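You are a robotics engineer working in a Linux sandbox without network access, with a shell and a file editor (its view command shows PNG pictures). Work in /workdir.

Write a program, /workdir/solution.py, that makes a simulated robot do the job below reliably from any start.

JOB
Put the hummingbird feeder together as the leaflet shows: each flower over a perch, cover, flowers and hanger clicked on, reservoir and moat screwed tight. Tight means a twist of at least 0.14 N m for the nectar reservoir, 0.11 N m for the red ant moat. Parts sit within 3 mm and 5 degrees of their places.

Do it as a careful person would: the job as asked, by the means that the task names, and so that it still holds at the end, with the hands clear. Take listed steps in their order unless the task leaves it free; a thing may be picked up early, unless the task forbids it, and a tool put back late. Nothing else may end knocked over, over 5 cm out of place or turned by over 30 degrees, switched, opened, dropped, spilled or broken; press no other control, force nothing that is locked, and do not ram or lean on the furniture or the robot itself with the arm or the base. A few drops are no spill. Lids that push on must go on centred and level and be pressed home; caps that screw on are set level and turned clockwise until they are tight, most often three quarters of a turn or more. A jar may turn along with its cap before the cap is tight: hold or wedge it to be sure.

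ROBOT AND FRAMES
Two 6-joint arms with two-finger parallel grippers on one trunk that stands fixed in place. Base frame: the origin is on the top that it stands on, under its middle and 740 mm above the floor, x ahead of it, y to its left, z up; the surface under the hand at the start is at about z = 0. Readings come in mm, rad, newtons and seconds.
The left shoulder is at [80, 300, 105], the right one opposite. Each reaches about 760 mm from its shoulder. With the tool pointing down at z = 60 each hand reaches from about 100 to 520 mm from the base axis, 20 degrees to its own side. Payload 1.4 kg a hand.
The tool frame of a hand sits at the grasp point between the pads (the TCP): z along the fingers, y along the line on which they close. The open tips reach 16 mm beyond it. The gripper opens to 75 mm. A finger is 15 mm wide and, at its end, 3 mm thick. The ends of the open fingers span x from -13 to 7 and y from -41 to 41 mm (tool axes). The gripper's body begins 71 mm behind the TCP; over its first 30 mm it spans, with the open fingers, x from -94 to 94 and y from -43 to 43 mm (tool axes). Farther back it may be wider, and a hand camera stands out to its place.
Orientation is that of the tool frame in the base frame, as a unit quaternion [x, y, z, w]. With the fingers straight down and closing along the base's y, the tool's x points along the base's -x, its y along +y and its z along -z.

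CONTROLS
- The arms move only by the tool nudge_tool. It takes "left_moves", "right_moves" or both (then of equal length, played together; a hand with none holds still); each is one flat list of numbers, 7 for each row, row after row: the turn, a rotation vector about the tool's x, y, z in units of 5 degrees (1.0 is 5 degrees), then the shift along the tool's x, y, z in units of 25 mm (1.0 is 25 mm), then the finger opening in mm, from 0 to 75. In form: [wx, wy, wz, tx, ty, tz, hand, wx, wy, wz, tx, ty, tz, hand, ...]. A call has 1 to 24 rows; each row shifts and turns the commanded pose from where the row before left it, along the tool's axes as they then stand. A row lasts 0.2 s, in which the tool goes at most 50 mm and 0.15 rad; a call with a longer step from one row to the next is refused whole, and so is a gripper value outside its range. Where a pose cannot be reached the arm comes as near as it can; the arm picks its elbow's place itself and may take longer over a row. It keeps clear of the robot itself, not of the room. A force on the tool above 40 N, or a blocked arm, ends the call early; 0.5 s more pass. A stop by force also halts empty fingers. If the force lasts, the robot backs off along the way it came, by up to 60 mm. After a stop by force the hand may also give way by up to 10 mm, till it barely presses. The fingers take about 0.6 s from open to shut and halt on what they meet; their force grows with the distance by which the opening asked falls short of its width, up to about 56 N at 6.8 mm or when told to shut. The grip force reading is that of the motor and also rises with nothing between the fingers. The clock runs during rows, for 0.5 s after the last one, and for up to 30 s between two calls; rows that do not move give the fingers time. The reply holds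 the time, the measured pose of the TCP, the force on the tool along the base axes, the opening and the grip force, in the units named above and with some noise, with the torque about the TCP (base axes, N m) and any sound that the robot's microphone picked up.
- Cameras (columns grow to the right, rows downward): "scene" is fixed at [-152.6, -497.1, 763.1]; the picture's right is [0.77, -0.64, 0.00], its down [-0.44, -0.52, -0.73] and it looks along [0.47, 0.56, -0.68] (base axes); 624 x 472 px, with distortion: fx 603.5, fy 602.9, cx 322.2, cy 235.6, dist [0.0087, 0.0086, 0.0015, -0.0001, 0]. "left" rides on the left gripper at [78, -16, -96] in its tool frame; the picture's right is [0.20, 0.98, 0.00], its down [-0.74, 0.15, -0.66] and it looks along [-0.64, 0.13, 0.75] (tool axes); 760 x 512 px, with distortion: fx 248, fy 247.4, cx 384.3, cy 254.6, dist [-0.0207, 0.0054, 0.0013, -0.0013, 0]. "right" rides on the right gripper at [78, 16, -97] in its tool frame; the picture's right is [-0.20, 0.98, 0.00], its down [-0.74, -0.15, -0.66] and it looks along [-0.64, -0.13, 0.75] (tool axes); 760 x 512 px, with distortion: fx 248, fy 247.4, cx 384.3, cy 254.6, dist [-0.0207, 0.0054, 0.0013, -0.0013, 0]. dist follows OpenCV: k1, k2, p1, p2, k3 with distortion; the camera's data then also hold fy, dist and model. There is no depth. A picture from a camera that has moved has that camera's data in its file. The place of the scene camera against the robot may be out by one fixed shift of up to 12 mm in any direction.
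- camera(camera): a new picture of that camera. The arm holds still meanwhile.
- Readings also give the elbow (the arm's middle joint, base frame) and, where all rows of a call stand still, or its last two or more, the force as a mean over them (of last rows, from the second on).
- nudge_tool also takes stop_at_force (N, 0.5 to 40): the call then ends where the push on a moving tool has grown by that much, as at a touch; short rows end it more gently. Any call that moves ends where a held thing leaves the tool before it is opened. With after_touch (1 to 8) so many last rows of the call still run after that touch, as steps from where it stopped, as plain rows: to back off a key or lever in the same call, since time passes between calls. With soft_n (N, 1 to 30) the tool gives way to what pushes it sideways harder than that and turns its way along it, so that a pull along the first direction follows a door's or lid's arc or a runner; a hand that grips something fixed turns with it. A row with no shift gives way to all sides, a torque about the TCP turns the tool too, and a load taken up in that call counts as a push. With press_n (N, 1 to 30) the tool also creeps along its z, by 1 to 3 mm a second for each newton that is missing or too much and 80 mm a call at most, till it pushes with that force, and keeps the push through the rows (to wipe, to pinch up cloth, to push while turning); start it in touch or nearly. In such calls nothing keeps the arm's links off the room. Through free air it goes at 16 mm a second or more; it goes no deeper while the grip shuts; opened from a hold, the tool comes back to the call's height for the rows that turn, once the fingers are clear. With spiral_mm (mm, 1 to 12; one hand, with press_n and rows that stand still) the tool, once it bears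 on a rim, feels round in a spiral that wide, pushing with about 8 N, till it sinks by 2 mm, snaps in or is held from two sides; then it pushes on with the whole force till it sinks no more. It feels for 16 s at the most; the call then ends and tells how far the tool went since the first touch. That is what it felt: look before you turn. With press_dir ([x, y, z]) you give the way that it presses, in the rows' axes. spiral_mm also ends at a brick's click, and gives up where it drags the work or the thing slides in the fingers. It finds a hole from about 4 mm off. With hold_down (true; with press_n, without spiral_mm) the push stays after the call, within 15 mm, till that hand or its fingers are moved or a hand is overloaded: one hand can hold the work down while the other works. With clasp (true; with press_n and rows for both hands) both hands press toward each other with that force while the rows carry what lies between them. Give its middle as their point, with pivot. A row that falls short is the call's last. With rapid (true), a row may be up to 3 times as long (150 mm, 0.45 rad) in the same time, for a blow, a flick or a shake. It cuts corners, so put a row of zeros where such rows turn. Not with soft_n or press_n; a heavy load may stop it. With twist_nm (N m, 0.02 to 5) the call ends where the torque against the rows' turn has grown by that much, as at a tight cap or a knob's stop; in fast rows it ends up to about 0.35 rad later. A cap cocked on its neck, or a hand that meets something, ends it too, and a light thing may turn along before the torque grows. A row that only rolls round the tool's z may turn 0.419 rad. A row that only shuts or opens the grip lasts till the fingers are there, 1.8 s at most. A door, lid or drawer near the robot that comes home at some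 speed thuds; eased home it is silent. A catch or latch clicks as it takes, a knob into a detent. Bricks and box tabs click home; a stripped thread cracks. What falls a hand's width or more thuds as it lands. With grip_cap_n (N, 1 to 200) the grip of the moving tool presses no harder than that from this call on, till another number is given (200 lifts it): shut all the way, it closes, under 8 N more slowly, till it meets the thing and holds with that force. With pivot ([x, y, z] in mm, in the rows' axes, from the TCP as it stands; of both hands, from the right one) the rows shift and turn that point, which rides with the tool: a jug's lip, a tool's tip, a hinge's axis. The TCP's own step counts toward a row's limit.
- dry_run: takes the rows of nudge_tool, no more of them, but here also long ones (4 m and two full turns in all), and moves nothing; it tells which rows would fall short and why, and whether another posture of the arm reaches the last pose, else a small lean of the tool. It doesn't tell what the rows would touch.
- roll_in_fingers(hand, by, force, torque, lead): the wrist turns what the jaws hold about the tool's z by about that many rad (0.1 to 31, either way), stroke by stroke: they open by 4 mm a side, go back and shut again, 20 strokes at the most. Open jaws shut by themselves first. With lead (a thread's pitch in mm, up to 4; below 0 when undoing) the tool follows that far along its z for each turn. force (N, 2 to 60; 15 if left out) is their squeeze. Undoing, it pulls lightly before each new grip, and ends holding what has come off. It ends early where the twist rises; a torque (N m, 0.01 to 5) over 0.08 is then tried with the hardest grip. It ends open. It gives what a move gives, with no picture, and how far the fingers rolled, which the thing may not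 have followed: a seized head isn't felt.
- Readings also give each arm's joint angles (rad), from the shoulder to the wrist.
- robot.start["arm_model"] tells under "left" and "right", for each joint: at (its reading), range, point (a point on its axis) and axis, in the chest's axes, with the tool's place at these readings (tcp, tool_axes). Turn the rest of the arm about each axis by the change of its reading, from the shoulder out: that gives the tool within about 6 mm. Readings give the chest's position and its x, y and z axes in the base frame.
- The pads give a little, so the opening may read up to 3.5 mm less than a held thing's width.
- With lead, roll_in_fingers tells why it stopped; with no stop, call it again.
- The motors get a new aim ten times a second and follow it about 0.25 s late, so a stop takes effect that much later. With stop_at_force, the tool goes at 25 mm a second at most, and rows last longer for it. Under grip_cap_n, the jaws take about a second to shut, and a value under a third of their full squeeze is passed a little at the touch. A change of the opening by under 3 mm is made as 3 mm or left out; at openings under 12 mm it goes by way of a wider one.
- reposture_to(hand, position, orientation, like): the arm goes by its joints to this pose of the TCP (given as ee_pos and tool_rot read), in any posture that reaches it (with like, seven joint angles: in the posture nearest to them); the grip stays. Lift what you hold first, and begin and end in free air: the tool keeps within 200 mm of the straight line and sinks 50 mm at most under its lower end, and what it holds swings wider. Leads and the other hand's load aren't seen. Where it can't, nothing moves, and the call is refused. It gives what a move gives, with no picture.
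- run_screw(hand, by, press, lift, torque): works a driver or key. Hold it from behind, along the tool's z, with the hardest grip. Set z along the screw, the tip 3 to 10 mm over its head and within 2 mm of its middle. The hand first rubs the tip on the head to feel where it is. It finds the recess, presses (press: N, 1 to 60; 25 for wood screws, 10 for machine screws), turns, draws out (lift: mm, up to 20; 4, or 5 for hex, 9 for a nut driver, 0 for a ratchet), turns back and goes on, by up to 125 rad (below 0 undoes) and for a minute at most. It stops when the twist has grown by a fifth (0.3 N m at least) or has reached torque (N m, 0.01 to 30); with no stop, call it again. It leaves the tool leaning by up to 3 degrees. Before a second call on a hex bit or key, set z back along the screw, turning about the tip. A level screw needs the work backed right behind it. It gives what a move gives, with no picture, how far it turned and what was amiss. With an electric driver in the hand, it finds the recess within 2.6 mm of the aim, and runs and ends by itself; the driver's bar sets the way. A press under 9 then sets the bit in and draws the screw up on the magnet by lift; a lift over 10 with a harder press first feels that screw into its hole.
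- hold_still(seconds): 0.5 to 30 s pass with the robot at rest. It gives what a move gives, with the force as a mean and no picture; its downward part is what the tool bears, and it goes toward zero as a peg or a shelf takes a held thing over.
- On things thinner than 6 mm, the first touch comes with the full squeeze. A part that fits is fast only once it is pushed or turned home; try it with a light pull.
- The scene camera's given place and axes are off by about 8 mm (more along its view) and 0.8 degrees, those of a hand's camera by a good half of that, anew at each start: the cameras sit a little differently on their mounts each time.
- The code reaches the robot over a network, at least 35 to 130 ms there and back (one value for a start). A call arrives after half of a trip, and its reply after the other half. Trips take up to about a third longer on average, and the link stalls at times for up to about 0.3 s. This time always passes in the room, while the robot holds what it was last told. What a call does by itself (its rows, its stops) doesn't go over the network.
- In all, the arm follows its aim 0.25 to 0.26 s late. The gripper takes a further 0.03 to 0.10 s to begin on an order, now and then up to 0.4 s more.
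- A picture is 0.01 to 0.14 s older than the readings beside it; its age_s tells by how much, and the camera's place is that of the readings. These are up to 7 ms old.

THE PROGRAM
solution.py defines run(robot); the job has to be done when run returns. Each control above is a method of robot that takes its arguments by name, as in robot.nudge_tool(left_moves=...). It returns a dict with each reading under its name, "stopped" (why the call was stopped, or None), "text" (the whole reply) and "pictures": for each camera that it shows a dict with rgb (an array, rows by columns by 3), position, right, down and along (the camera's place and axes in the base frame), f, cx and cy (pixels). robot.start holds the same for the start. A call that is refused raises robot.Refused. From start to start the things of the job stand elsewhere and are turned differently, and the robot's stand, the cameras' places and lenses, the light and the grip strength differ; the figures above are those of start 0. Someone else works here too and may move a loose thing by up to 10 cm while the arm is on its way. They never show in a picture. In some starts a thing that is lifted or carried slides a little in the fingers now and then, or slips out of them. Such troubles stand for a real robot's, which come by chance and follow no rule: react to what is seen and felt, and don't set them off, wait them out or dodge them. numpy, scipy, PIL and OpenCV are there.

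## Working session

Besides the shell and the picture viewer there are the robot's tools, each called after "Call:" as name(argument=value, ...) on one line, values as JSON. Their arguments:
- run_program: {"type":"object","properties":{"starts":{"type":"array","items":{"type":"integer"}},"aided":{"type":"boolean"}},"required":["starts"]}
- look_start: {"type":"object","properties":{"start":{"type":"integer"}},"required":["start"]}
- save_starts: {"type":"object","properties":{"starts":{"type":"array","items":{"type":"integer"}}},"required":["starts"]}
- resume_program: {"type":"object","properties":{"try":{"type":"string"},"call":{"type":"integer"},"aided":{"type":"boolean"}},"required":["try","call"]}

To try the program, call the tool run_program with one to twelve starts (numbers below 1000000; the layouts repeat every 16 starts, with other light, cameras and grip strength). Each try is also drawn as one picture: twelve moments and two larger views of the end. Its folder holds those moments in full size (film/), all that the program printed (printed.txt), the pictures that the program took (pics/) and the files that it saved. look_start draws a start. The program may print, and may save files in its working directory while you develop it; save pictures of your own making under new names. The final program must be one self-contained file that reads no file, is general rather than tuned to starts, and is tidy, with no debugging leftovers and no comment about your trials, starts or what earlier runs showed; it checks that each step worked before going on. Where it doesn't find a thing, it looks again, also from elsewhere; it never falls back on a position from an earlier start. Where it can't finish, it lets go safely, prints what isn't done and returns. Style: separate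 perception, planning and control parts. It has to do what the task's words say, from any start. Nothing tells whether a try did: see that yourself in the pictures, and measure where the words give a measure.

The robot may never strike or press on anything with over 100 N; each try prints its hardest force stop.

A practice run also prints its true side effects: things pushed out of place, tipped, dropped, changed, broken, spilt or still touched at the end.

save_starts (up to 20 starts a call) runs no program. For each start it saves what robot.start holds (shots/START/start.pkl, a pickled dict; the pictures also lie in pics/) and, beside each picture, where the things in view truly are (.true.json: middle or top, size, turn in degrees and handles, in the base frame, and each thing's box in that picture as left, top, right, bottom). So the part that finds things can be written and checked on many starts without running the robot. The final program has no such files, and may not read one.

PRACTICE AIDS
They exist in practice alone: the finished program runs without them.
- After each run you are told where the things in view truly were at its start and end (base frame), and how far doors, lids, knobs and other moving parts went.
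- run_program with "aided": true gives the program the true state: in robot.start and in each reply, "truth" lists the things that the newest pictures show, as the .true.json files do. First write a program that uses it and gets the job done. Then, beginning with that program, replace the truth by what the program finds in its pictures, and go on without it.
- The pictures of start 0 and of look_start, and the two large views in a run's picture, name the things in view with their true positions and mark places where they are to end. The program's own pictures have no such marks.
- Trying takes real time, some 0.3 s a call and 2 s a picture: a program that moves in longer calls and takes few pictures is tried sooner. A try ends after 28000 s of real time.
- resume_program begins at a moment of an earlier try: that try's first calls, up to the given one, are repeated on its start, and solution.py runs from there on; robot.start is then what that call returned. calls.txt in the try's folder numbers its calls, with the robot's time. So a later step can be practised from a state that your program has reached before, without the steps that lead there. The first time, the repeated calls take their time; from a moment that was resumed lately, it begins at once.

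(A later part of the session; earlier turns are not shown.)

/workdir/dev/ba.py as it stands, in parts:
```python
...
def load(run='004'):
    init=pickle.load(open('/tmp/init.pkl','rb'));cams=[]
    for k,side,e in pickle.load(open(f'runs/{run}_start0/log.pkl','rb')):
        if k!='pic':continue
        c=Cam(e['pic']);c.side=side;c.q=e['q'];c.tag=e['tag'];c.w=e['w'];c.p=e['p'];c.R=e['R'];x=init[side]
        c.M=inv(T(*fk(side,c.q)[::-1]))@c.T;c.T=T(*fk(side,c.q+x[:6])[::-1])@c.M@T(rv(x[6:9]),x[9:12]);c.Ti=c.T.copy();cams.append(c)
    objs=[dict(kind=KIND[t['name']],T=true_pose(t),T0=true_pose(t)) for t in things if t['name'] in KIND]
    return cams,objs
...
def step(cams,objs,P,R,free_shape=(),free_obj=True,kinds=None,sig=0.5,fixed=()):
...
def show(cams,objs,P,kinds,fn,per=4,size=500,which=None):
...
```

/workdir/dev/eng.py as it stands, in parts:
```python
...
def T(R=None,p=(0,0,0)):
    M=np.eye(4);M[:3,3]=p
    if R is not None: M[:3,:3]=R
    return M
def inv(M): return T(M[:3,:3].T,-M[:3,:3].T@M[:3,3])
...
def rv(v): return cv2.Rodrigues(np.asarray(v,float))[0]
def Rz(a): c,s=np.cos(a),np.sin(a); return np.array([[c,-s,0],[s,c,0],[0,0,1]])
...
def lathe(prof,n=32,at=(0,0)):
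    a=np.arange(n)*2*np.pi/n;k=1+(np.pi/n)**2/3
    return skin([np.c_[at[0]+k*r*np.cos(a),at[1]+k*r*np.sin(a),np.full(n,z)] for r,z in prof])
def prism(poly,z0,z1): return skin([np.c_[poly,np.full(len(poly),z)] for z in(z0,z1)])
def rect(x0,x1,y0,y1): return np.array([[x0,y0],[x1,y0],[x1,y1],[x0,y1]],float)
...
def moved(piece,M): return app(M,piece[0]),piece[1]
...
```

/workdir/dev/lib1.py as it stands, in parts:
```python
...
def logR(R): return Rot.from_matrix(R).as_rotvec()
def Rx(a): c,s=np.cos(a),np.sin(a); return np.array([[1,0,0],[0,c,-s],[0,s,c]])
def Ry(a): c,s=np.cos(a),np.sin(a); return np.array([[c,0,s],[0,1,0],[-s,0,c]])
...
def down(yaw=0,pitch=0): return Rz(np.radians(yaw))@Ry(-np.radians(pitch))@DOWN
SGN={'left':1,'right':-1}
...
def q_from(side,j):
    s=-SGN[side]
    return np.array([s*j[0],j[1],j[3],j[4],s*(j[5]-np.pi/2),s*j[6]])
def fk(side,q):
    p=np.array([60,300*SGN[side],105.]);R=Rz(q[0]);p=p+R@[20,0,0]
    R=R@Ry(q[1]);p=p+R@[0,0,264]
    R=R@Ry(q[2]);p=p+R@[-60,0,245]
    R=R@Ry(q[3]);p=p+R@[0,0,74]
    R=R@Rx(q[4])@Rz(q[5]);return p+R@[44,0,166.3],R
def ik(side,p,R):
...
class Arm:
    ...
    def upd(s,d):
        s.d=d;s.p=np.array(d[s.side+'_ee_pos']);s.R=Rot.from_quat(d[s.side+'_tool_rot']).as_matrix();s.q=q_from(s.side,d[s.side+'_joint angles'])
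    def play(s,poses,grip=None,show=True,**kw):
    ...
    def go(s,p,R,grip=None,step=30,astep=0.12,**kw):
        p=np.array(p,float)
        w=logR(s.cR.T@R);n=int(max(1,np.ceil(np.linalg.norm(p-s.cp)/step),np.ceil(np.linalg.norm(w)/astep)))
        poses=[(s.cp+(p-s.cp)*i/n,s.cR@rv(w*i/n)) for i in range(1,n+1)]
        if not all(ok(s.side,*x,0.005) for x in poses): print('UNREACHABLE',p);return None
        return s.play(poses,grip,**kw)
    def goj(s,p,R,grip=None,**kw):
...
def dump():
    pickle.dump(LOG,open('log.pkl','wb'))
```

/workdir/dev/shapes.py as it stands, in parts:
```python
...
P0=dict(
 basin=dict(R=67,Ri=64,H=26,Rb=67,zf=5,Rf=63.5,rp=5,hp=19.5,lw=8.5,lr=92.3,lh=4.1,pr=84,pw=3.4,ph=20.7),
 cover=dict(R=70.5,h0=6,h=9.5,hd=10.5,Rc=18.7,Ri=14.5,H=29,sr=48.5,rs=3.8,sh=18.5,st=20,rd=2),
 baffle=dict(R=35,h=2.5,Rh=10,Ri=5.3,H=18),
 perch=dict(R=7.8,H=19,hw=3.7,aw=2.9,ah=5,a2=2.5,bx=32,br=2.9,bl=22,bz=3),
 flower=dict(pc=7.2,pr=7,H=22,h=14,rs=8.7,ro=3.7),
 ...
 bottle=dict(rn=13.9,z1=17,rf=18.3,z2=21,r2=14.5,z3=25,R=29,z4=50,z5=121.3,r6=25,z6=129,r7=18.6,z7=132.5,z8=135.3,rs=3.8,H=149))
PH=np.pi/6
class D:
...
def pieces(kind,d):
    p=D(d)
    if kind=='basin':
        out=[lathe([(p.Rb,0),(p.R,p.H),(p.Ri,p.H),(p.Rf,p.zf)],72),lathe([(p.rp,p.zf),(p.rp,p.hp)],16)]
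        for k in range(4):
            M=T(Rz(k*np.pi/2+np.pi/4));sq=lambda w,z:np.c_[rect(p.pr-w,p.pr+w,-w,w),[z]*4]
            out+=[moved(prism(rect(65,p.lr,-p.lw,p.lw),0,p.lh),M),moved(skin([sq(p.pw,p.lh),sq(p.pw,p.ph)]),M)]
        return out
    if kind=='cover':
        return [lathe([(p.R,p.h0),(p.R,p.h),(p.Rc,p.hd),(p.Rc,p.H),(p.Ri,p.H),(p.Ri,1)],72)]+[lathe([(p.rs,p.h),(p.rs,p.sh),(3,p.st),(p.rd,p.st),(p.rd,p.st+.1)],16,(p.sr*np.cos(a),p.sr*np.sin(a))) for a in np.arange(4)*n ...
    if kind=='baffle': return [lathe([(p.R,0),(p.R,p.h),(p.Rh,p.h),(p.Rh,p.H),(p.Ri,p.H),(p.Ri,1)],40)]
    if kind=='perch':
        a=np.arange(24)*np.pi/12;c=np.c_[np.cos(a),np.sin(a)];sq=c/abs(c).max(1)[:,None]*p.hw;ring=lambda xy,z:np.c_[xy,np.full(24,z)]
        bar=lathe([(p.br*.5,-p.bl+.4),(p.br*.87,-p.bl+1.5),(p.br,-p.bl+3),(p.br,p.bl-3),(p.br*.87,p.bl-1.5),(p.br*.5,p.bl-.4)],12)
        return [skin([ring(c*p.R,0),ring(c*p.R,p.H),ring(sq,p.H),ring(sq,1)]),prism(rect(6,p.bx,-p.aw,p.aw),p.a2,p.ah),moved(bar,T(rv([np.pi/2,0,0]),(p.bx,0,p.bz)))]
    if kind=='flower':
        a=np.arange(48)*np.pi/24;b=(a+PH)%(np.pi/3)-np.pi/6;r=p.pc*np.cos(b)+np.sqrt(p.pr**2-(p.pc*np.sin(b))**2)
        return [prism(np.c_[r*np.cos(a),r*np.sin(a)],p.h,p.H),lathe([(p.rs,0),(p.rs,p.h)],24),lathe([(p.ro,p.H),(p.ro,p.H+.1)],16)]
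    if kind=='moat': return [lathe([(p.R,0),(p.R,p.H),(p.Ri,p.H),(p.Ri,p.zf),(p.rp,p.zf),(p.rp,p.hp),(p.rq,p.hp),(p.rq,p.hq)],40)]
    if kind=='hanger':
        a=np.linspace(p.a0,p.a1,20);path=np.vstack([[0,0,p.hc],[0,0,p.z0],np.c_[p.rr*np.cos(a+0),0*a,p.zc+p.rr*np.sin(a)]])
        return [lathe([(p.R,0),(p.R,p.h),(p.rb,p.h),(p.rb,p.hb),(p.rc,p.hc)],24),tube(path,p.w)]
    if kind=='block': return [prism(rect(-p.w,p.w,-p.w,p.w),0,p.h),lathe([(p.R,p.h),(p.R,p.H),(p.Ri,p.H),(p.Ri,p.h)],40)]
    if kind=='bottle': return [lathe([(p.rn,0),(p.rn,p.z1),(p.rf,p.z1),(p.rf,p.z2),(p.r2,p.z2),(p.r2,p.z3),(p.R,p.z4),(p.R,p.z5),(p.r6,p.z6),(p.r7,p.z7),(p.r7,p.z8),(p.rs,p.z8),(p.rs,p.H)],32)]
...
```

View /tmp/a.png

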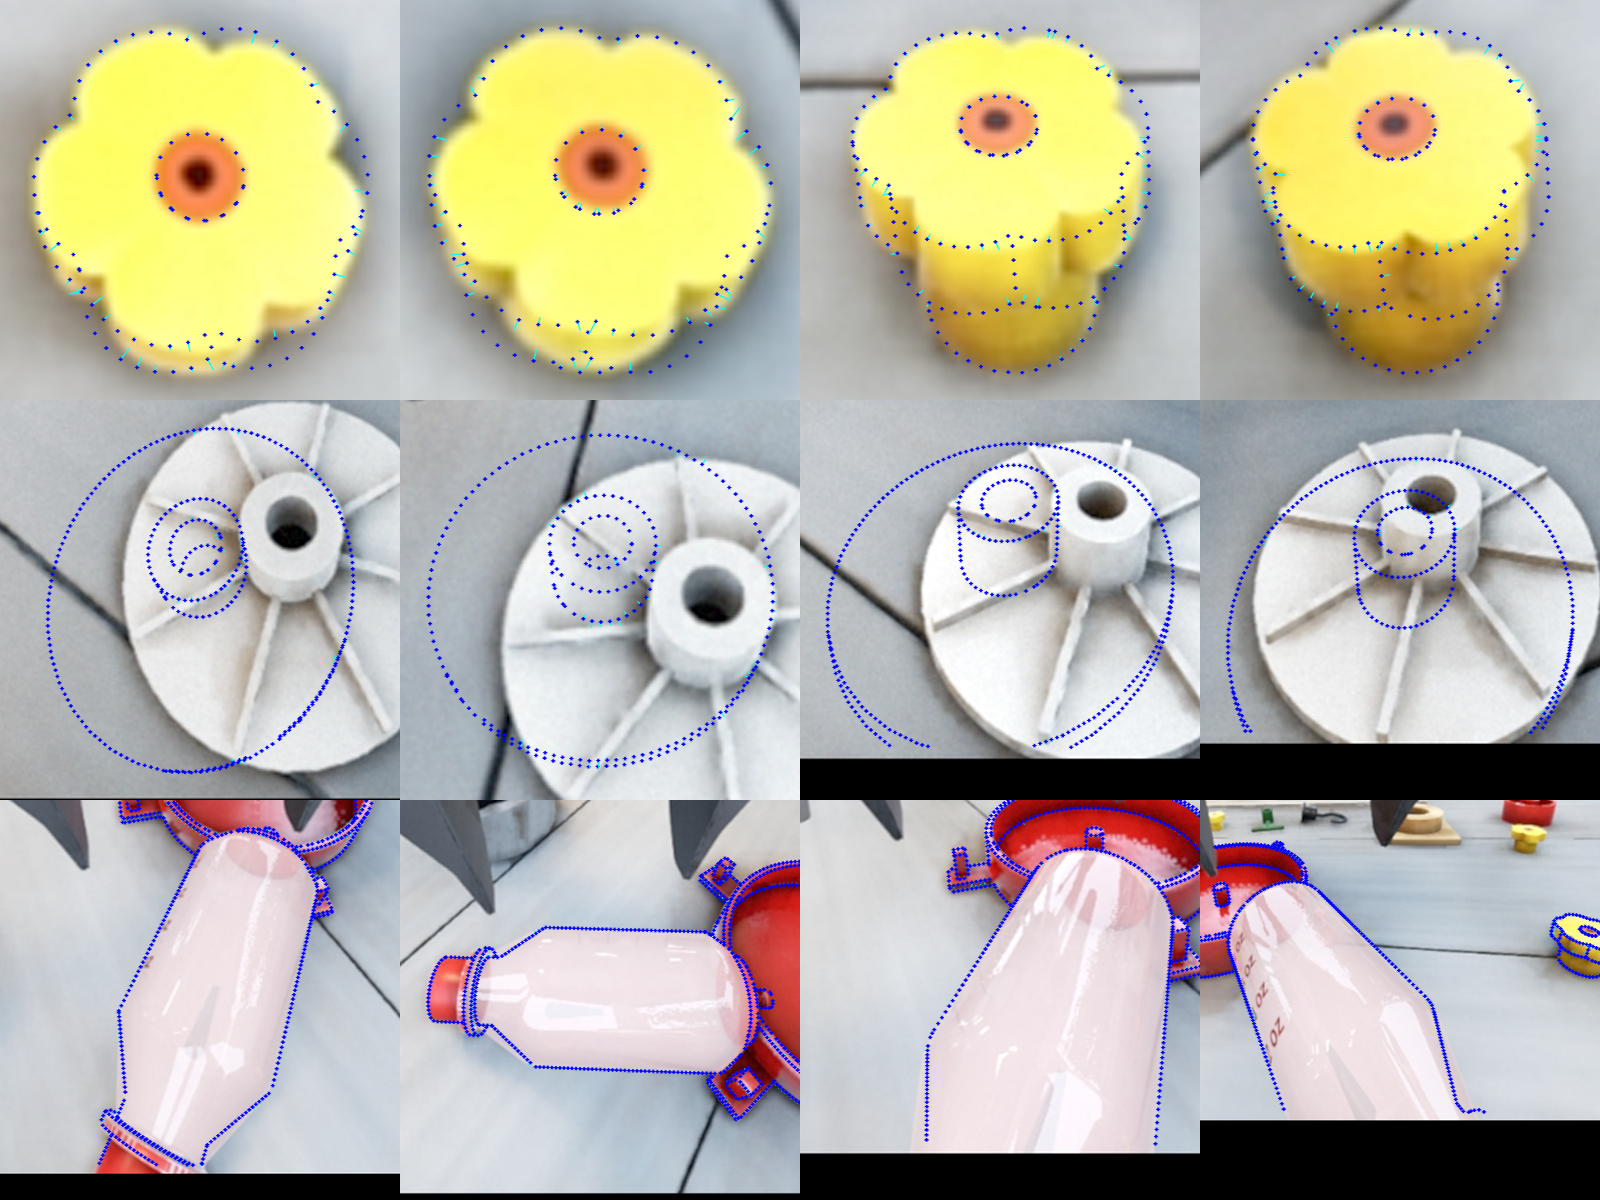

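```bash
cd /workdir; sed -i 's/^PH=np.pi\/6/PH=0/' dev/shapes.py; cat > dev/errm.py <<'E'
import sys;sys.path.insert(0,'/workdir/dev')
from ba import *
from scipy.optimize import least_squares
def chain(side,q):
    p=np.array([60,300*SGN[side],105.]);A=[np.array([0,0,1.])];O=[p];R=Rz(q[0]);p=p+R@[20,0,0];C=[]
    for i,v in((1,[0,0,264]),(2,[-60,0,245]),(3,[0,0,74])):
        A.append(R[:,1]);O.append(p);R=R@Ry(q[i]);n=p+R@v;C.append((p+n)/2);p=n
    A.append(R[:,0]);O.append(p);R=R@Rx(q[4]);A.append(R[:,2]);O.append(p);R=R@Rz(q[5]);C+= [p+R@[0,0,15],p+R@[0,0,70]]
    return np.array(A),np.array(O),np.array(C)
def grav(side,q):
    A,O,C=chain(side,q);m=np.array([1.47,0.98,0.47,0.4,0.6]);t=np.zeros(6)
    for j in range(1,6):
        for k in range(j-1,5): t[j]+=A[j]@np.cross((C[k]-O[j])/1000,[0,0,-9.81*m[k]])
    return t
def fitm(D,parts,verbose=True):
    side=D[0]['side'];M=D[0]['M'];names=[];sig=[]
    S=dict(off=[.05]*6,mount=[.008]*3+[4]*3,comp=[.01]*4,base=[.01]*3+[5]*3,scale=[.02]*6,back=[.01]*6,sin=[.01]*12,gs=[.01]*4,fr=[.5]*6)
    for k in parts: names+=[k]*len(S[k]);sig+=S[k]
    names=np.array(names);sig=np.array(sig)
    for d in D: d['g']=grav(side,d['q']);d['L']=np.linalg.cholesky(np.linalg.inv(np.linalg.inv(d['H'])+np.diag([.001**2]*3+[.2**2]*3))).T
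    def pose(x,d):
        g=lambda k:x[names==k];q=d['q'].copy()
        if 'off' in parts:q+=g('off')
        if 'comp' in parts:q[1:5]+=g('comp')*d['g'][1:5]
        if 'gs' in parts:q[1:5]+=g('gs')*np.tanh(d['g'][1:5]/0.15)
        if 'scale' in parts:q+=g('scale')*d['q']
        if 'sin' in parts:q+=g('sin')[:6]*np.sin(d['q'])+g('sin')[6:]*np.cos(d['q'])
        if 'back' in parts:q+=g('back')*d['dir']
        if 'fr' in parts:q+=g('fr')*d['dq']
        X=T(*fk(side,q)[::-1])@M
        if 'mount' in parts:X=X@T(rv(g('mount')[:3]),g('mount')[3:])
        if 'base' in parts:B=T(None,[60,300*SGN[side],0]);X=B@T(rv(g('base')[:3]),g('base')[3:])@inv(B)@X
        return X
    def err(x,d): E=inv(d['T'])@pose(x,d);return np.r_[logR(E[:3,:3]),E[:3,3]]
    s=least_squares(lambda z:np.r_[np.concatenate([d['L']@err(z*sig,d) for d in D]),z],np.zeros(len(sig)),loss='soft_l1',f_scale=2);x=s.x*sig
    E=np.array([err(x,d) for d in D])
    print(side,parts,'cost %.0f'%s.cost,'rms deg',np.degrees(E[:,:3].std(0)).round(2),'mm',E[:,3:].std(0).round(2))
    if verbose:
        for k in parts: v=x[names==k];print('     ',k,np.where(sig[names==k]<.1,np.degrees(v),v).round(2))
    return x,pose
E
cat > /tmp/t.py <<'E'
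import sys;sys.path.insert(0,'/workdir/dev')
from errm import *
D=pickle.load(open('/tmp/poses.pkl','rb'))
L=pickle.load(open('runs/004_start0/log.pkl','rb'));i=0;prev={};cur={}
for k,side,e in L:
    if k=='move':
        q=q_from(side,e['d'][side+'_joint angles']);pq=cur.get(side,(q,))[0];dr=prev.get(side,np.zeros(6));prev[side]=np.where(abs(q-pq)>0.004,np.sign(q-pq),dr);cur[side]=(q,ik(side,e['cp'],e['cR'])-q)
    else: D[i]['dir']=prev[side];D[i]['dq']=cur[side][1];i+=1
for side in SGN:
    d=[x for x in D if x['side']==side and 'baffle' not in x['tag']]
    for parts in(['off','mount'],['off','mount','comp'],['off','mount','base'],['off','mount','scale'],['off','mount','sin'],['off','mount','back'],['off','mount','fr'],['off','mount','comp','gs'],['off','mount','comp','gs','back','scale','base']): fitm(d,parts,side=='right' or len(parts)>4)
E
export OMP_NUM_THREADS=1; python3 /tmp/t.py
```

```text
left ['off', 'mount'] cost 1060 rms deg [0.32 0.34 0.46] mm [4.44 3.59 4.1 ]
left ['off', 'mount', 'comp'] cost 934 rms deg [0.43 0.33 0.43] mm [4.15 3.14 4.45]
left ['off', 'mount', 'base'] cost 153 rms deg [0.22 0.17 0.15] mm [0.41 0.92 0.43]
left ['off', 'mount', 'scale'] cost 795 rms deg [0.42 0.59 0.45] mm [3.59 2.42 3.57]
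left ['off', 'mount', 'sin'] cost 789 rms deg [0.42 0.57 0.4 ] mm [3.61 2.51 3.65]
left ['off', 'mount', 'back'] cost 1027 rms deg [0.47 0.38 0.45] mm [4.39 3.65 3.78]
left ['off', 'mount', 'fr'] cost 935 rms deg [0.4  0.27 0.46] mm [3.8  3.78 3.54]
left ['off', 'mount', 'comp', 'gs'] cost 933 rms deg [0.41 0.34 0.44] mm [4.15 3.12 4.45]
left ['off', 'mount', 'comp', 'gs', 'back', 'scale', 'base'] cost 82 rms deg [0.1  0.11 0.12] mm [0.34 0.39 0.32]
      off [ 0.41  0.5   0.04 -4.53  0.72  5.91]
      mount [ 0.09  0.03  0.19 -0.67 -3.74  7.36]
      comp [ 0.02 -0.22  2.08  0.06]
      gs [ 0.02  0.   -0.23  0.19]
      back [-0.1  -0.04  0.    0.03  0.03  0.02]
      scale [-0.15  0.1   0.2   1.19 -0.67 -0.06]
      base [ -0.19  -0.57   0.02 -15.77  -5.07  -0.46]
right ['off', 'mount'] cost 1688 rms deg [0.64 0.42 0.46] mm [2.33 2.55 2.13]
      off [-0.01 -0.41  1.01 -1.42 -0.83 -2.34]
      mount [-0.59 -0.16 -0.27  1.38  2.29  1.68]
right ['off', 'mount', 'comp'] cost 1525 rms deg [0.66 0.41 0.46] mm [2.32 2.37 2.16]
      off [ 0.01 -1.71  0.   -1.34 -0.78 -2.31]
      mount [-0.52 -0.1  -0.2   1.16  1.56  2.94]
      comp [0.13 0.22 0.06 0.35]
right ['off', 'mount', 'base'] cost 573 rms deg [0.39 0.29 0.19] mm [0.83 1.13 0.86]
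      off [-0.03  1.72  0.35 -1.82 -1.03 -2.32]
      mount [-0.47 -0.07 -0.16  0.78  1.51  2.74]
      base [ 0.14 -1.53 -0.   -2.25 -1.46  1.95]
right ['off', 'mount', 'scale'] cost 1411 rms deg [0.67 0.51 0.4 ] mm [1.83 2.02 1.82]
      off [-0.17 -0.87  2.14 -1.04 -0.82 -2.31]
      mount [-0.44 -0.15 -0.24  1.16  1.72  2.45]
      scale [ 0.38  0.37 -0.54 -0.49  0.06 -0.1 ]
right ['off', 'mount', 'sin'] cost 1355 rms deg [0.67 0.47 0.39] mm [1.92 2.   1.92]
      off [-0.3   2.22  0.61 -1.26  1.68 -1.98]
      mount [-0.43 -0.17 -0.25  1.09  2.21  2.08]
      sin [ 0.5  -0.58  0.82 -0.53  0.12 -0.11  0.16 -3.02  0.44  0.03 -2.55 -0.45]
right ['off', 'mount', 'back'] cost 1542 rms deg [0.64 0.4  0.45] mm [2.26 2.44 2.02]
      off [ 0.05 -0.3   1.56 -1.76 -0.74 -2.3 ]
      mount [-0.59 -0.13 -0.22  1.12  3.51  0.88]
      back [-0.11 -0.18 -0.23  0.08 -0.05 -0.05]
right ['off', 'mount', 'fr'] cost 1572 rms deg [0.63 0.39 0.43] mm [2.33 2.4  1.94]
      off [ 0.03 -0.27  1.21 -1.61 -0.77 -2.3 ]
      mount [-0.58 -0.14 -0.23  1.18  2.63  1.56]
      fr [ 0.01 -0.66 -0.09  0.02 -0.06 -0.09]
right ['off', 'mount', 'comp', 'gs'] cost 1524 rms deg [0.66 0.41 0.46] mm [2.32 2.36 2.16]
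      off [ 0.01 -1.65 -0.01 -1.33 -0.79 -2.31]
      mount [-0.52 -0.1  -0.2   1.16  1.51  2.98]
      comp [ 0.13  0.22 -0.    0.1 ]
      gs [-0.06 -0.    0.04  0.06]
right ['off', 'mount', 'comp', 'gs', 'back', 'scale', 'base'] cost 458 rms deg [0.34 0.27 0.17] mm [0.83 1.11 0.85]
      off [-0.04  1.3  -1.66  0.02 -1.   -2.36]
      mount [-0.56 -0.06 -0.15  0.8   1.29  3.23]
      comp [0.04 0.13 0.12 0.09]
      gs [ 0.05 -0.06 -0.07 -0.21]
      back [-0.09 -0.04 -0.01 -0.04 -0.02 -0.07]
      scale [-0.1   0.08  0.11 -0.38 -0.94  0.02]
      base [ 0.21 -1.6  -0.   -2.56 -1.08 -3.96]
```

```bash
cd /workdir; python3 - <<'E'
s=open('dev/shapes.py').read()
s=s.replace("prism(rect(6,p.bx,-p.aw,p.aw),p.a2,p.ah)","moved(lathe([(p.aw,6),(p.aw,p.bx)],12),T(rv([0,np.pi/2,0]),(0,0,p.ah)))").replace("aw=2.9,ah=5,a2=2.5","aw=2.9,ah=3.5")
open('dev/shapes.py','w').write(s)
E
cat > /tmp/t.py <<'E'
import sys;sys.path.insert(0,'/workdir/dev')
from errm import *
D=pickle.load(open('/tmp/poses.pkl','rb'))
cams,objs=load()
Ts,objs,P=pickle.load(open('/tmp/ba2.pkl','rb'));P['perch']=P0['perch'];P['baffle']=P0['baffle']
fixed=[('basin','H'),('cover','H'),('cover','R'),('baffle','R'),('moat','R'),('hanger','R'),('block','w'),('bottle','R'),('baffle','H'),('flower','H'),('perch','H'),('block','H'),('bottle','H')]
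for it in range(2):
  for side in SGN:
    x,pose=fitm([d for d in D if d['side']==side and ('baffle' not in d['tag'] or it)],['off','mount','base','comp'])
    for c,d in zip(cams,D):
        if c.side==side: d['g']=grav(side,d['q']);c.T=pose(x,d);c.Ti=c.T.copy()
  for R in(8,6,4,3): step(cams,objs,P,R)
  for R in(3,3,2,2,2,2): step(cams,objs,P,R,free_shape=list(P),fixed=fixed)
  D=[dict(T=c.T,H=c.H,q=c.q,side=c.side,M=c.M,tag=c.tag) for c in cams]
for k in P: print(k,{n:round(float(v),2) for n,v in P[k].items()})
pickle.dump(([c.T for c in cams],objs,P),open('/tmp/ba3.pkl','wb'))
pickle.dump(D,open('/tmp/poses3.pkl','wb'))
show(cams,objs,P,['flower','baffle','perch'],'/tmp/a.png',4,400)
for side in SGN:
    d=[x for x in D if x['side']==side]
    x,pose=fitm(d,['off','mount','base','comp','scale'])
    for e in d: E=inv(e['T'])@pose(x,e);print(e['tag'][:8],np.degrees(logR(E[:3,:3])).round(2),E[:3,3].round(1)) if side=='right' else 0
E
export OMP_NUM_THREADS=1; python3 /tmp/t.py | grep -v '^R '
```

```text
left ['off', 'mount', 'base', 'comp'] cost 124 rms deg [0.14 0.14 0.15] mm [0.41 0.64 0.44]
      off [ 0.58 -0.36 -0.57 -1.8   0.81  5.94]
      mount [ 0.17  0.04  0.2  -0.45 -4.33  7.68]
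      base [ -0.12  -0.56   0.02 -15.13  -5.73  -6.67]
      comp [ 0.08 -0.22  0.92  1.72]
right ['off', 'mount', 'base', 'comp'] cost 524 rms deg [0.33 0.3  0.2 ] mm [0.81 1.07 0.84]
      off [-0.07  1.4  -0.56 -1.4  -1.   -2.36]
      mount [-0.55 -0.05 -0.14  0.76 -0.13  4.26]
      base [ 0.17 -1.56 -0.   -2.23 -1.1   1.86]
      comp [0.03 0.11 0.44 1.04]
left ['off', 'mount', 'base', 'comp'] cost 648 rms deg [1.08 1.09 0.31] mm [2.09 2.65 1.98]
      off [ 0.18  1.09 -2.41 -4.6   0.53  5.62]
      mount [ 0.21  0.06  0.21 -0.45 -4.65  8.56]
      base [ -0.54  -0.63   0.01 -15.57  -2.96   8.96]
      comp [ 0.07  0.56 -0.15  1.36]
right ['off', 'mount', 'base', 'comp'] cost 422 rms deg [0.24 0.25 0.18] mm [0.64 0.72 0.7 ]
      off [-0.07  1.52 -1.02 -1.21 -0.97 -2.35]
      mount [-0.56 -0.04 -0.13  0.71 -0.27  4.39]
      base [ 0.23 -1.65 -0.   -2.47 -0.97  1.03]
      comp [0.03 0.17 0.38 1.1 ]
basin {'R': 67.19, 'Ri': 64.05, 'H': 26.0, 'Rb': 66.92, 'zf': 5.26, 'Rf': 63.55, 'rp': 5.03, 'hp': 19.57, 'lw': 8.53, 'lr': 92.2, 'lh': 4.55, 'pr': 83.97, 'pw': 3.42, 'ph': 20.82}
cover {'R': 70.5, 'h0': -0.42, 'h': 11.19, 'hd': 11.33, 'Rc': 18.76, 'Ri': 14.11, 'H': 29.0, 'sr': 48.42, 'rs': 3.69, 'sh': 20.79, 'st': 21.99, 'rd': 1.7}
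baffle {'R': 35.0, 'h': 3.53, 'Rh': 10.2, 'Ri': 5.02, 'H': 18.0}
perch {'R': 7.78, 'H': 19.0, 'hw': 3.67, 'aw': 2.79, 'ah': 3.92, 'bx': 31.69, 'br': 2.82, 'bl': 21.79, 'bz': 3.28}
flower {'pc': 0.15, 'pr': 13.34, 'H': 22.0, 'h': 14.81, 'rs': 8.6, 'ro': 3.66}
moat {'R': 24.0, 'Ri': 21.4, 'H': 26.13, 'zf': 4.42, 'rp': 9.02, 'hp': 28.19, 'rq': 3.86, 'hq': 39.07}
hanger {'R': 14.0, 'h': 2.76, 'rb': 8.4, 'hb': 16.21, 'rc': 8.59, 'hc': 18.07, 'w': 2.21, 'zc': 45.95, 'rr': 13.88, 'z0': 27.73, 'a0': -0.74, 'a1': 3.58}
block {'w': 40.0, 'h': 6.92, 'R': 29.95, 'Ri': 14.76, 'H': 26.0}
bottle {'rn': 13.83, 'z1': 17.17, 'rf': 18.72, 'z2': 18.37, 'r2': 14.23, 'z3': 25.86, 'R': 29.0, 'z4': 45.26, 'z5': 121.32, 'r6': 22.19, 'z6': 130.33, 'r7': 18.5, 'z7': 132.12, 'z8': 135.05, 'rs': 3.78, 'H': 149.0}
left ['off', 'mount', 'base', 'comp', 'scale'] cost 588 rms deg [1.09 1.03 0.3 ] mm [1.55 2.49 1.8 ]
      off [ 0.3  -1.51 -5.29 -4.11  0.65  5.74]
      mount [ 0.19  0.04  0.19 -0.39 -5.53  9.18]
      base [ -0.47  -0.74   0.01 -15.84  -3.43   2.55]
      comp [0.45 0.36 0.7  0.03]
      scale [-0.04 -1.    1.37  1.07 -0.69 -0.02]
right ['off', 'mount', 'base', 'comp', 'scale'] cost 402 rms deg [0.25 0.26 0.17] mm [0.65 0.74 0.67]
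      off [-0.03  1.94 -2.41 -0.04 -0.99 -2.36]
      mount [-0.54 -0.03 -0.12  0.69 -0.18  4.28]
      base [ 0.22 -1.67 -0.   -2.86 -1.23 -1.73]
      comp [-0.06  0.29 -0.13  0.04]
      scale [-0.12  0.76  0.09 -0.46 -0.48 -0.07]
red ant  [-0.29  0.02 -0.55] [ 0.9 -0.3 -0.7]
red ant  [0.26 0.36 0.29] [ 0.2  1.5 -0.2]
red ant  [ 0.26 -0.22 -0.07] [ 0.6  0.8 -2. ]
red ant  [-0.21 -0.41 -0.19] [0.5 0.2 0. ]
red ant  [0.02 0.54 0.2 ] [-0.3  0.2 -1.2]
red ant  [-0.26 -0.14 -0.06] [-0.8  0.4 -0.6]
yellow f [ 0.01 -0.1   0.02] [ 0.2 -0.2  0.3]
yellow f [-0.1  -0.14  0.07] [ 0.7 -0.1 -0.1]
yellow f [ 0.04 -0.21 -0.24] [ 1.4  0.6 -0.1]
yellow f [ 0.04 -0.29  0.1 ] [-0.2  0.3  0.1]
yellow f [-0.15 -0.05 -0.01] [-0.1 -0.5  0.3]
yellow f [-0.14 -0.13  0.22] [ 0.5 -0.  -0.2]
green pe [ 0.02 -0.04 -0.06] [ 0.5 -0.2 -0.4]
green pe [0.97 0.99 0.03] [-2.1  1.9  1.3]
green pe [-0.03  0.12 -0.05] [ 0.1 -0.3 -0.1]
green pe [ 0.2  -0.08  0.15] [-0.8  0.1 -0.6]
green pe [0.11 0.55 0.06] [-1.4 -0.1 -0.1]
green pe [-0.17  0.03  0.38] [-0.5 -0.6 -0.4]
drying b [ 0.08 -0.14 -0.01] [-0.2 -0.7  0.4]
drying b [ 0.17 -0.07  0.01] [-0.  -0.3  0.1]
drying b [-0.23  0.04 -0.26] [-0.1 -0.6  1.1]
drying b [-0.18 -0.02  0.02] [-0.1 -0.6  1.3]
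drying b [ 0.02 -0.18 -0.04] [ 0.5 -0.5  0.9]
drying b [0.04 0.12 0.11] [ 0.2 -0.1  1.1]
hanger [ 0.38 -0.21 -0.1 ] [ 0.5  0.4 -0.4]
hanger [-0.07  0.31  0.14] [-0.4 -0.7 -1. ]
hanger [-0.04 -0.11 -0.19] [ 0.6  0.9 -0. ]
nectar r [ 0.08 -0.11  0.05] [-0.1  0.7 -0.5]
nectar r [0.21 0.12 0.09] [-0.6  1.3  0.5]
nectar r [ 0.42  0.24 -0.08] [-0.2  1.3  0.3]
nectar r [ 0.16 -0.14 -0.02] [-0.3  1.3  0.9]
nectar r [ 0.48  0.   -0.07] [0.1 0.9 0.6]
nectar r [0.3  0.03 0.07] [0.  1.3 0.3]
feeder b [-0.24 -0.06  0.17] [-1.2 -1.5 -0.8]
feeder b [-0.02  0.05  0.25] [-0.5  0.5  0.3]
feeder b [-0.13  0.31 -0.11] [ 0.3  0.1 -0.1]
feeder b [-0.12 -0.02  0.1 ] [-0.7  0.1 -0.2]
feeder b [ 0.03  0.1  -0.05] [-0.2 -0.6  0.2]
feeder b [-0.36  0.15 -0.04] [ 0.3 -0.8 -0.2]
```

View /tmp/a.png

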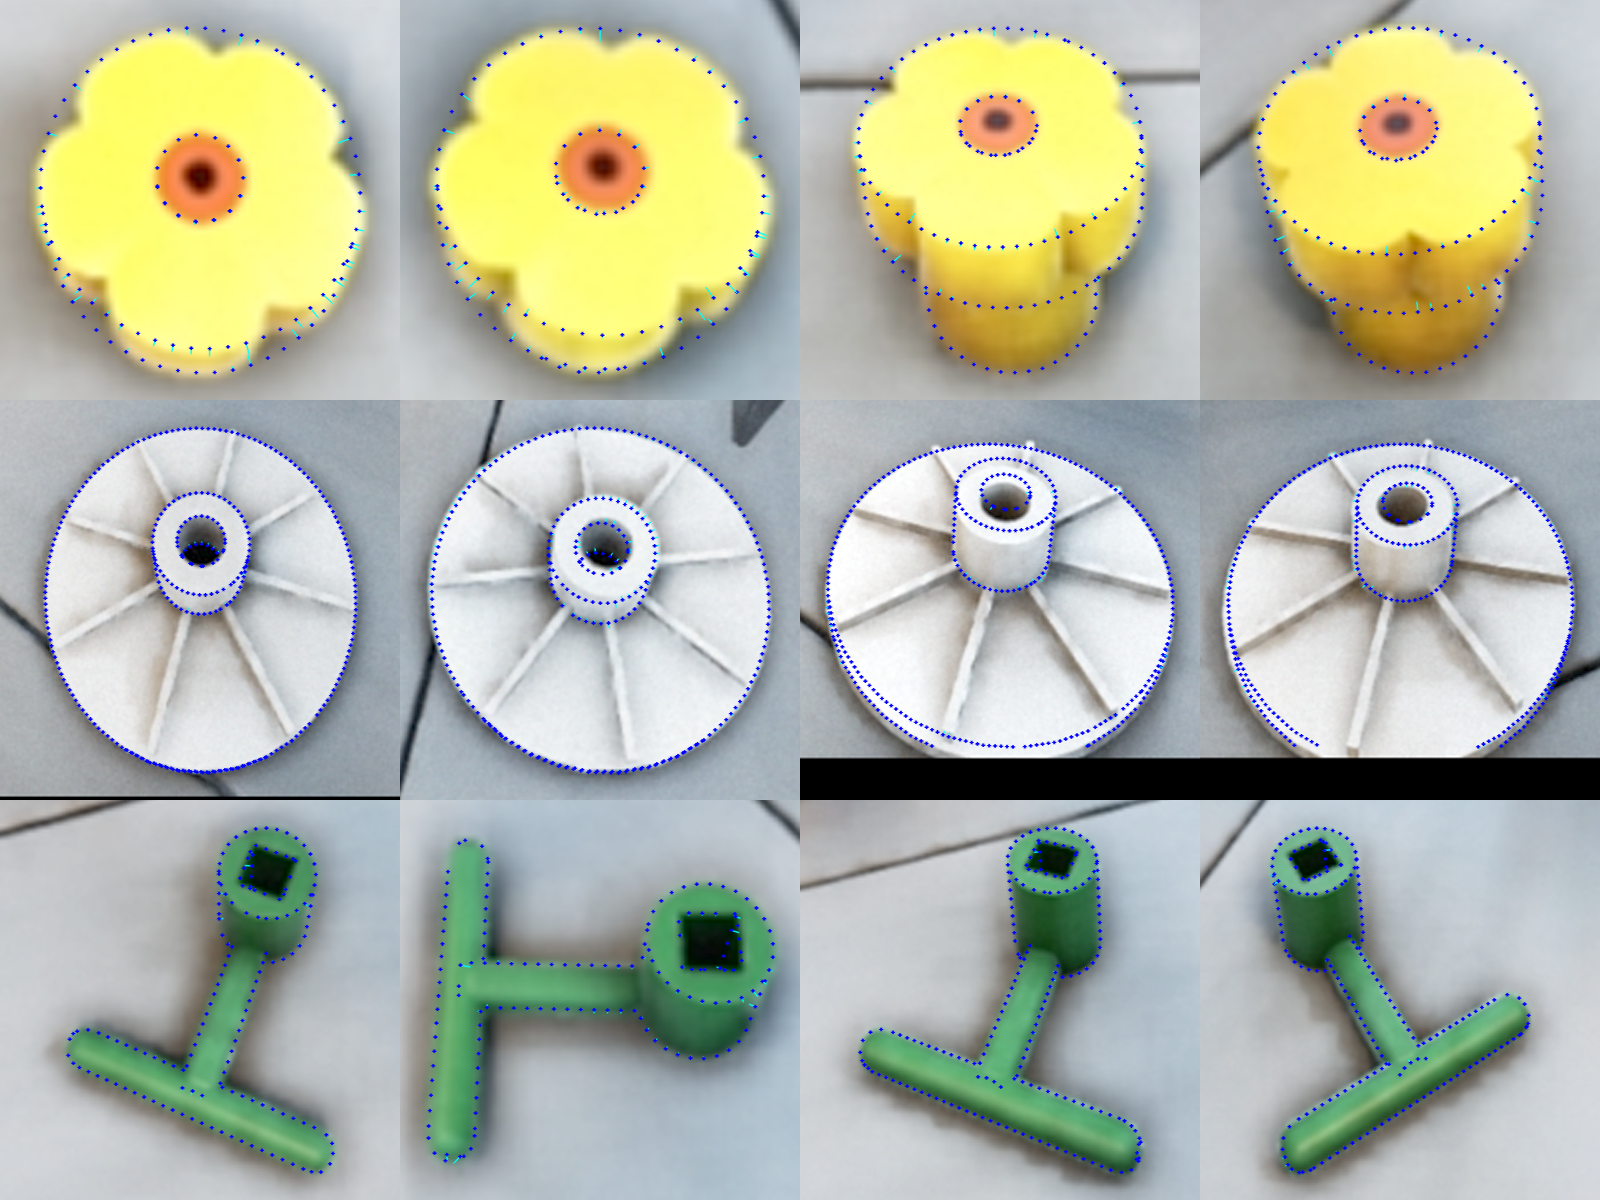

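```bash
cd /workdir; cat > /tmp/t.py <<'E'
import sys;sys.path.insert(0,'/workdir/dev')
from errm import *
for run in('004','005'):
  L=pickle.load(open(f'runs/{run}_start0/log.pkl','rb'))
  for side in SGN:
    X=[];Y=[];G=[]
    for k,s,e in L:
        if k!='move' or s!=side: continue
        d=e['d'];q=q_from(side,d[side+'_joint angles']);A,O,C=chain(side,q);p,R=fk(side,q)
        F=np.array(d[side+'_wrist_force']);M=np.array(d[side+'_wrist_torque'])
        tau=(A*(np.cross((p-O)/1000,F)+M)).sum(1);X.append(ik(side,e['cp'],e['cR'])-q);Y.append(tau);G.append(grav(side,q))
    X=np.array(X);Y=np.array(Y);G=np.array(G);print(run,side,len(X))
    for j in range(6):
        c=np.polyfit(X[:,j],Y[:,j],1);print('  ',j,c.round(2),'res',(Y[:,j]-np.polyval(c,X[:,j])).std().round(3),'tau sd',Y[:,j].std().round(2),'dq pct',np.degrees(np.percentile(X[:,j],[5,25,50,75,95])).round(2))
E
python3 /tmp/t.py
```

```text
004 left 52
   0 [25.46  0.01] res 0.177 tau sd 0.19 dq pct [-0.18 -0.06  0.05  0.13  0.27]
   1 [-17.06   0.12] res 0.341 tau sd 0.35 dq pct [-0.36 -0.23  0.07  0.31  0.53]
   2 [-7.37  0.04] res 0.584 tau sd 0.59 dq pct [-1.32 -0.38  0.02  0.33  0.67]
   3 [ 6.17 -0.  ] res 0.373 tau sd 0.4 dq pct [-2.1  -1.18 -0.02  0.78  2.03]
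   4 [-1.24 -0.02] res 0.099 tau sd 0.1 dq pct [-0.89 -0.39  0.18  0.33  1.21]
   5 [-0.81 -0.  ] res 0.054 tau sd 0.06 dq pct [-1.64 -0.34  0.4   0.71  1.68]
004 right 114
   0 [3.41 0.02] res 0.213 tau sd 0.21 dq pct [-0.28 -0.13 -0.02  0.08  0.2 ]
   1 [-9.03  0.06] res 0.318 tau sd 0.32 dq pct [-0.41 -0.12  0.04  0.3   0.6 ]
   2 [-5.75  0.05] res 0.58 tau sd 0.58 dq pct [-0.68 -0.24  0.05  0.39  0.75]
   3 [3.31 0.03] res 0.41 tau sd 0.42 dq pct [-2.31 -1.22 -0.07  0.66  1.59]
   4 [-0.87 -0.02] res 0.095 tau sd 0.1 dq pct [-1.04  0.22  0.39  0.5   1.09]
   5 [-0.84 -0.  ] res 0.062 tau sd 0.06 dq pct [-1.73 -0.46  0.43  0.68  1.72]
005 left 16
   0 [45.41 -0.03] res 0.302 tau sd 0.34 dq pct [-0.23  0.    0.04  0.09  0.4 ]
   1 [26.49  0.14] res 0.312 tau sd 0.35 dq pct [-0.68 -0.11  0.05  0.05  0.47]
   2 [-64.59   0.09] res 0.443 tau sd 0.66 dq pct [-0.63 -0.26 -0.04 -0.02  0.83]
   3 [11.11  0.16] res 0.373 tau sd 0.45 dq pct [-2.42 -1.29 -0.04  0.18  1.25]
   4 [-4.68 -0.03] res 0.103 tau sd 0.14 dq pct [-1.44 -1.27 -0.05  0.74  1.48]
   5 [0.   0.01] res 0.031 tau sd 0.03 dq pct [-0.94 -0.63 -0.02  0.07  0.93]
005 right 19
   0 [17.99 -0.03] res 0.228 tau sd 0.23 dq pct [-0.36 -0.09 -0.03 -0.02  0.12]
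   1 [22.75  0.01] res 0.327 tau sd 0.35 dq pct [-0.53 -0.16 -0.01  0.05  0.44]
   2 [-12.2   -0.07] res 0.674 tau sd 0.68 dq pct [-0.8  -0.14  0.03  0.21  0.55]
   3 [ 4.37 -0.04] res 0.457 tau sd 0.46 dq pct [-1.17 -0.21  0.    0.07  1.28]
   4 [0.61 0.02] res 0.093 tau sd 0.09 dq pct [-0.95  0.05  0.22  0.39  0.76]
   5 [ 0.9  -0.01] res 0.052 tau sd 0.05 dq pct [-1.66 -0.78 -0.08  0.17  1.2 ]
```

```bash
cd /workdir; cat > solution.py <<'E'
import sys;sys.path.insert(0,'/workdir/dev')
from lib1 import *
def run(robot):
    R=Arm(robot,'right');s='right'
    def rep(tag,d): print(tag,'dq',np.degrees(R.q-ik(s,R.cp,R.cR)).round(2),'q',np.degrees(R.q-q0).round(2),'F',d[s+'_wrist_force'],d[s+'_wrist_torque'],(R.p-R.cp).round(1))
    q0=R.q
    d=R.goj([270,-400,100],down(-20,20),grip=4,show=False);q0=R.q;rep('move',d)
    for t in(.5,.5,1,2,4): d=robot.hold_still(seconds=t);R.upd(d);rep('hold',d)
    d=R.goj([270,-400,60],down(-20,0),show=False);q0=R.q;rep('move',d)
    for t in(.5,.5,1,2,4): d=robot.hold_still(seconds=t);R.upd(d);rep('hold',d)
    qc=ik(s,R.cp,R.cR);q0=R.q
    step=np.radians([.1,.15,.2,.4,.3,.3])*[1,-1,1,-1,1,1]
    for k in list(range(1,9))+list(range(7,-9,-1))+list(range(-7,1)):
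        d=R.play([fk(s,qc+k*step)],show=False);rep(f'step {k:2d}',d)
    # dither
    for amp in(1,2):
      for sg in(1,-1):
        R.goj([270,-400,70],down(-20,10*sg),show=False);d=R.goj([270,-400,60],down(-20,0),show=False);rep('come',d)
        a=np.radians([.3,.5,.6,1.5,1,1])*amp*[1,-1,1,-1,1,1]
        d=R.play([fk(s,qc+a*f) for f in(1,1,-.8,-.8,.6,.6,-.4,-.4,.2,.2,0,0)],show=False);rep('dither',d)
    q0=R.q
    for z in list(range(30,-5,-3))+[0,6,12,18,24,30]:
        d=R.go([270,-400,z],down(-20,0),show=False);rep(f'z {z}',d)
        if d['stopped']: break
    R.go([270,-400,22],down(-20,0))
    for n in (5,10,20):
        d=robot.nudge_tool(right_moves=[0,0,0,0,0,0,4]*8,press_n=n);R.upd(d);rep('press',d);print([l for l in d['text'].split('\n') if not l.startswith(('left_','chest'))])
        d=robot.hold_still(seconds=1);R.upd(d);rep('after',d)
    for k in range(3):
        d=robot.nudge_tool(right_moves=[0,0,0,0,0,-.3,4]);R.upd(d);rep('up',d)
    dump()
E
```

```text
(no output)
```

Call:
run_program(starts=[0])

```text
start 0: the program ran to its end; ended at 96 s after 78 calls; force stops 1, the hardest at 47 N; side effects: none; picture: runs/006_start0/film.png
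truly, at the start (base frame, mm): feeder basin middle [250.0, 21.0, 13.0], turned -64.0 degrees; white baffle ring middle [422.0, 457.0, 9.0], turned -120.0 degrees; green perch middle [169.0, 316.0, 10.0], turned 160.0 degrees; green perch middle [328.0, 389.0, 10.0], turned 97.0 degrees; green perch middle [349.0, -336.0, 10.0], turned 141.0 degrees; green perch middle [431.0, 35.0, 10.0], turned -166.0 degrees; feeder cover middle [364.0, 266.0, 15.0], turned -87.0 degrees; yellow flower port middle [219.0, 187.0, 11.0], turned -86.0 degrees; yellow flower port middle [216.0, -201.0, 11.0], turned -122.0 degrees; yellow flower port middle [419.0, 105.0, 11.0], turned -137.0 degrees; yellow flower port middle [360.0, -244.0, 11.0], turned -26.0 degrees; nectar reservoir middle [155.0, -69.0, 29.0], turned -58.0 degrees; red ant moat middle [445.0, -286.0, 20.0], turned -120.0 degrees; hanger middle [447.0, -42.0, 8.0], turned 2.0 degrees; drying block middle [410.0, -150.0, 13.0], turned -90.0 degrees; leaflet middle [614.0, 20.0, 133.0], turned -90.0 degrees
truly, at the end (base frame, mm): feeder basin middle [250.0, 21.0, 13.0], turned -64.0 degrees; white baffle ring middle [422.0, 457.0, 9.0], turned -120.0 degrees; green perch middle [169.0, 316.0, 10.0], turned 160.0 degrees; green perch middle [328.0, 389.0, 10.0], turned 97.0 degrees; green perch middle [349.0, -336.0, 10.0], turned 141.0 degrees; green perch middle [431.0, 35.0, 10.0], turned -166.0 degrees; feeder cover middle [364.0, 266.0, 15.0], turned -87.0 degrees; yellow flower port middle [219.0, 187.0, 11.0], turned -86.0 degrees; yellow flower port middle [419.0, 105.0, 11.0], turned -137.0 degrees; yellow flower port middle [360.0, -244.0, 11.0], turned -26.0 degrees; nectar reservoir middle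 [155.0, -69.0, 29.0], turned -58.0 degrees; red ant moat middle [445.0, -286.0, 20.0], turned -120.0 degrees; hanger middle [447.0, -42.0, 8.0], turned 2.0 degrees; drying block middle [410.0, -150.0, 13.0], turned -90.0 degrees; leaflet middle [614.0, 20.0, 133.0], turned -90.0 degrees
.3]', 'right_mean force: [0.98, -0.34, 5.77]', 'right_wrist_torque: [-0.05, 0.02, 0.01]', 'right_grip_width: 3.9', 'right_grasp_force: 0.1', 'right_joint angles: [-0.428, 0.115, 0.0, 2.154, 0.89, 1.571, -0.079]', 'right_elbow: [105.9, -321.2, 366.9]', "right joints allow a turn about the tool's z of: [2.269, -2.094]", 'stops so far: 1, the hardest at 47 N']
after dq [ 0.07  0.56  0.9  -0.57 -0.1   0.07] q [ 0.    3.67  6.82 -9.68 -0.11  0.  ] F [-0.2, 0.4, 4.9] [-0.02, 0.02, 0.01] [-3.3  2.2 -5.7]
press dq [ 0.07  0.67  0.96 -0.69 -0.1   0.07] q [ 0.    3.78  6.88 -9.8  -0.11  0.  ] F [1.4, -0.6, 9.2] [-0.02, 0.02, 0.01] [-3.4  2.2 -5.9]
['clock: 87.8', 'right_ee_pos: [266.6, -397.8, 16.1]', 'right_tool_rot: [0.174, 0.985, 0.002, -0.008]', 'right_wrist_force: [1.4, -0.6, 9.2]', 'right_mean force: [1.99, -0.05, 10.44]', 'right_wrist_torque: [-0.02, 0.02, 0.01]', 'right_grip_width: 3.9', 'right_grasp_force: 0.0', 'right_joint angles: [-0.428, 0.115, 0.0, 2.155, 0.888, 1.569, -0.079]', 'right_elbow: [105.9, -321.2, 366.9]', "right joints allow a turn about the tool's z of: [2.269, -2.094]", 'stops so far: 1, the hardest at 47 N']
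after dq [ 0.07  0.67  0.96 -0.69 -0.1   0.07] q [ 0.    3.78  6.88 -9.8  -0.11  0.  ] F [2.7, -0.1, 8.4] [-0.01, 0.04, 0.0] [-3.4  2.2 -5.9]
press dq [ 0.07  0.67  0.96 -0.75 -0.1   0.07] q [ 0.    3.78  6.88 -9.85 -0.11  0.  ] F [1.1, -0.3, 17.5] [-0.06, 0.05, 0.01] [-3.7  2.1 -6.5]
['clock: 91.6', 'right_ee_pos: [266.3, -397.9, 15.5]', 'right_tool_rot: [0.174, 0.985, 0.002, -0.009]', 'right_wrist_force: [1.1, -0.3, 17.5]', 'right_mean force: [2.6, -0.62, 19.26]', 'right_wrist_torque: [-0.06, 0.05, 0.01]', 'right_grip_width: 3.9', 'right_grasp_force: 0.1', 'right_joint angles: [-0.428, 0.115, 0.0, 2.155, 0.887, 1.569, -0.079]', 'right_elbow: [105.9, -321.2, 366.9]', "right joints allow a turn about the tool's z of: [2.269, -2.094]", 'stops so far: 1, the hardest at 47 N']
after dq [ 0.07  0.79  0.96 -0.75 -0.1   0.07] q [ 0.    3.9   6.88 -9.85 -0.11  0.  ] F [2.2, 1.2, 18.4] [-0.07, 0.04, 0.02] [-3.7  2.1 -6.5]
up dq [ 0.07  0.56  0.9  -0.57 -0.1   0.07] q [ 0.    3.67  6.82 -9.68 -0.11  0.  ] F [-0.9, 0.9, -1.9] [-0.02, -0.02, 0.0] [-3.6  2.3 -5.2]
up dq [-0.1   0.1  -0.59  1.15 -0.1   0.07] q [-0.17  3.21  5.33 -7.96 -0.11  0.  ] F [0.4, -0.6, -0.6] [-0.03, -0.05, -0.01] [-1.3  0.3  2.3]
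up dq [ 0.07 -0.42 -1.74  2.81 -0.1   0.07] q [ 0.    2.69  4.18 -6.3  -0.11  0.  ] F [0.7, -0.5, -1.1] [-0.02, -0.04, -0.01] [-0.8  1.   9.5]
```

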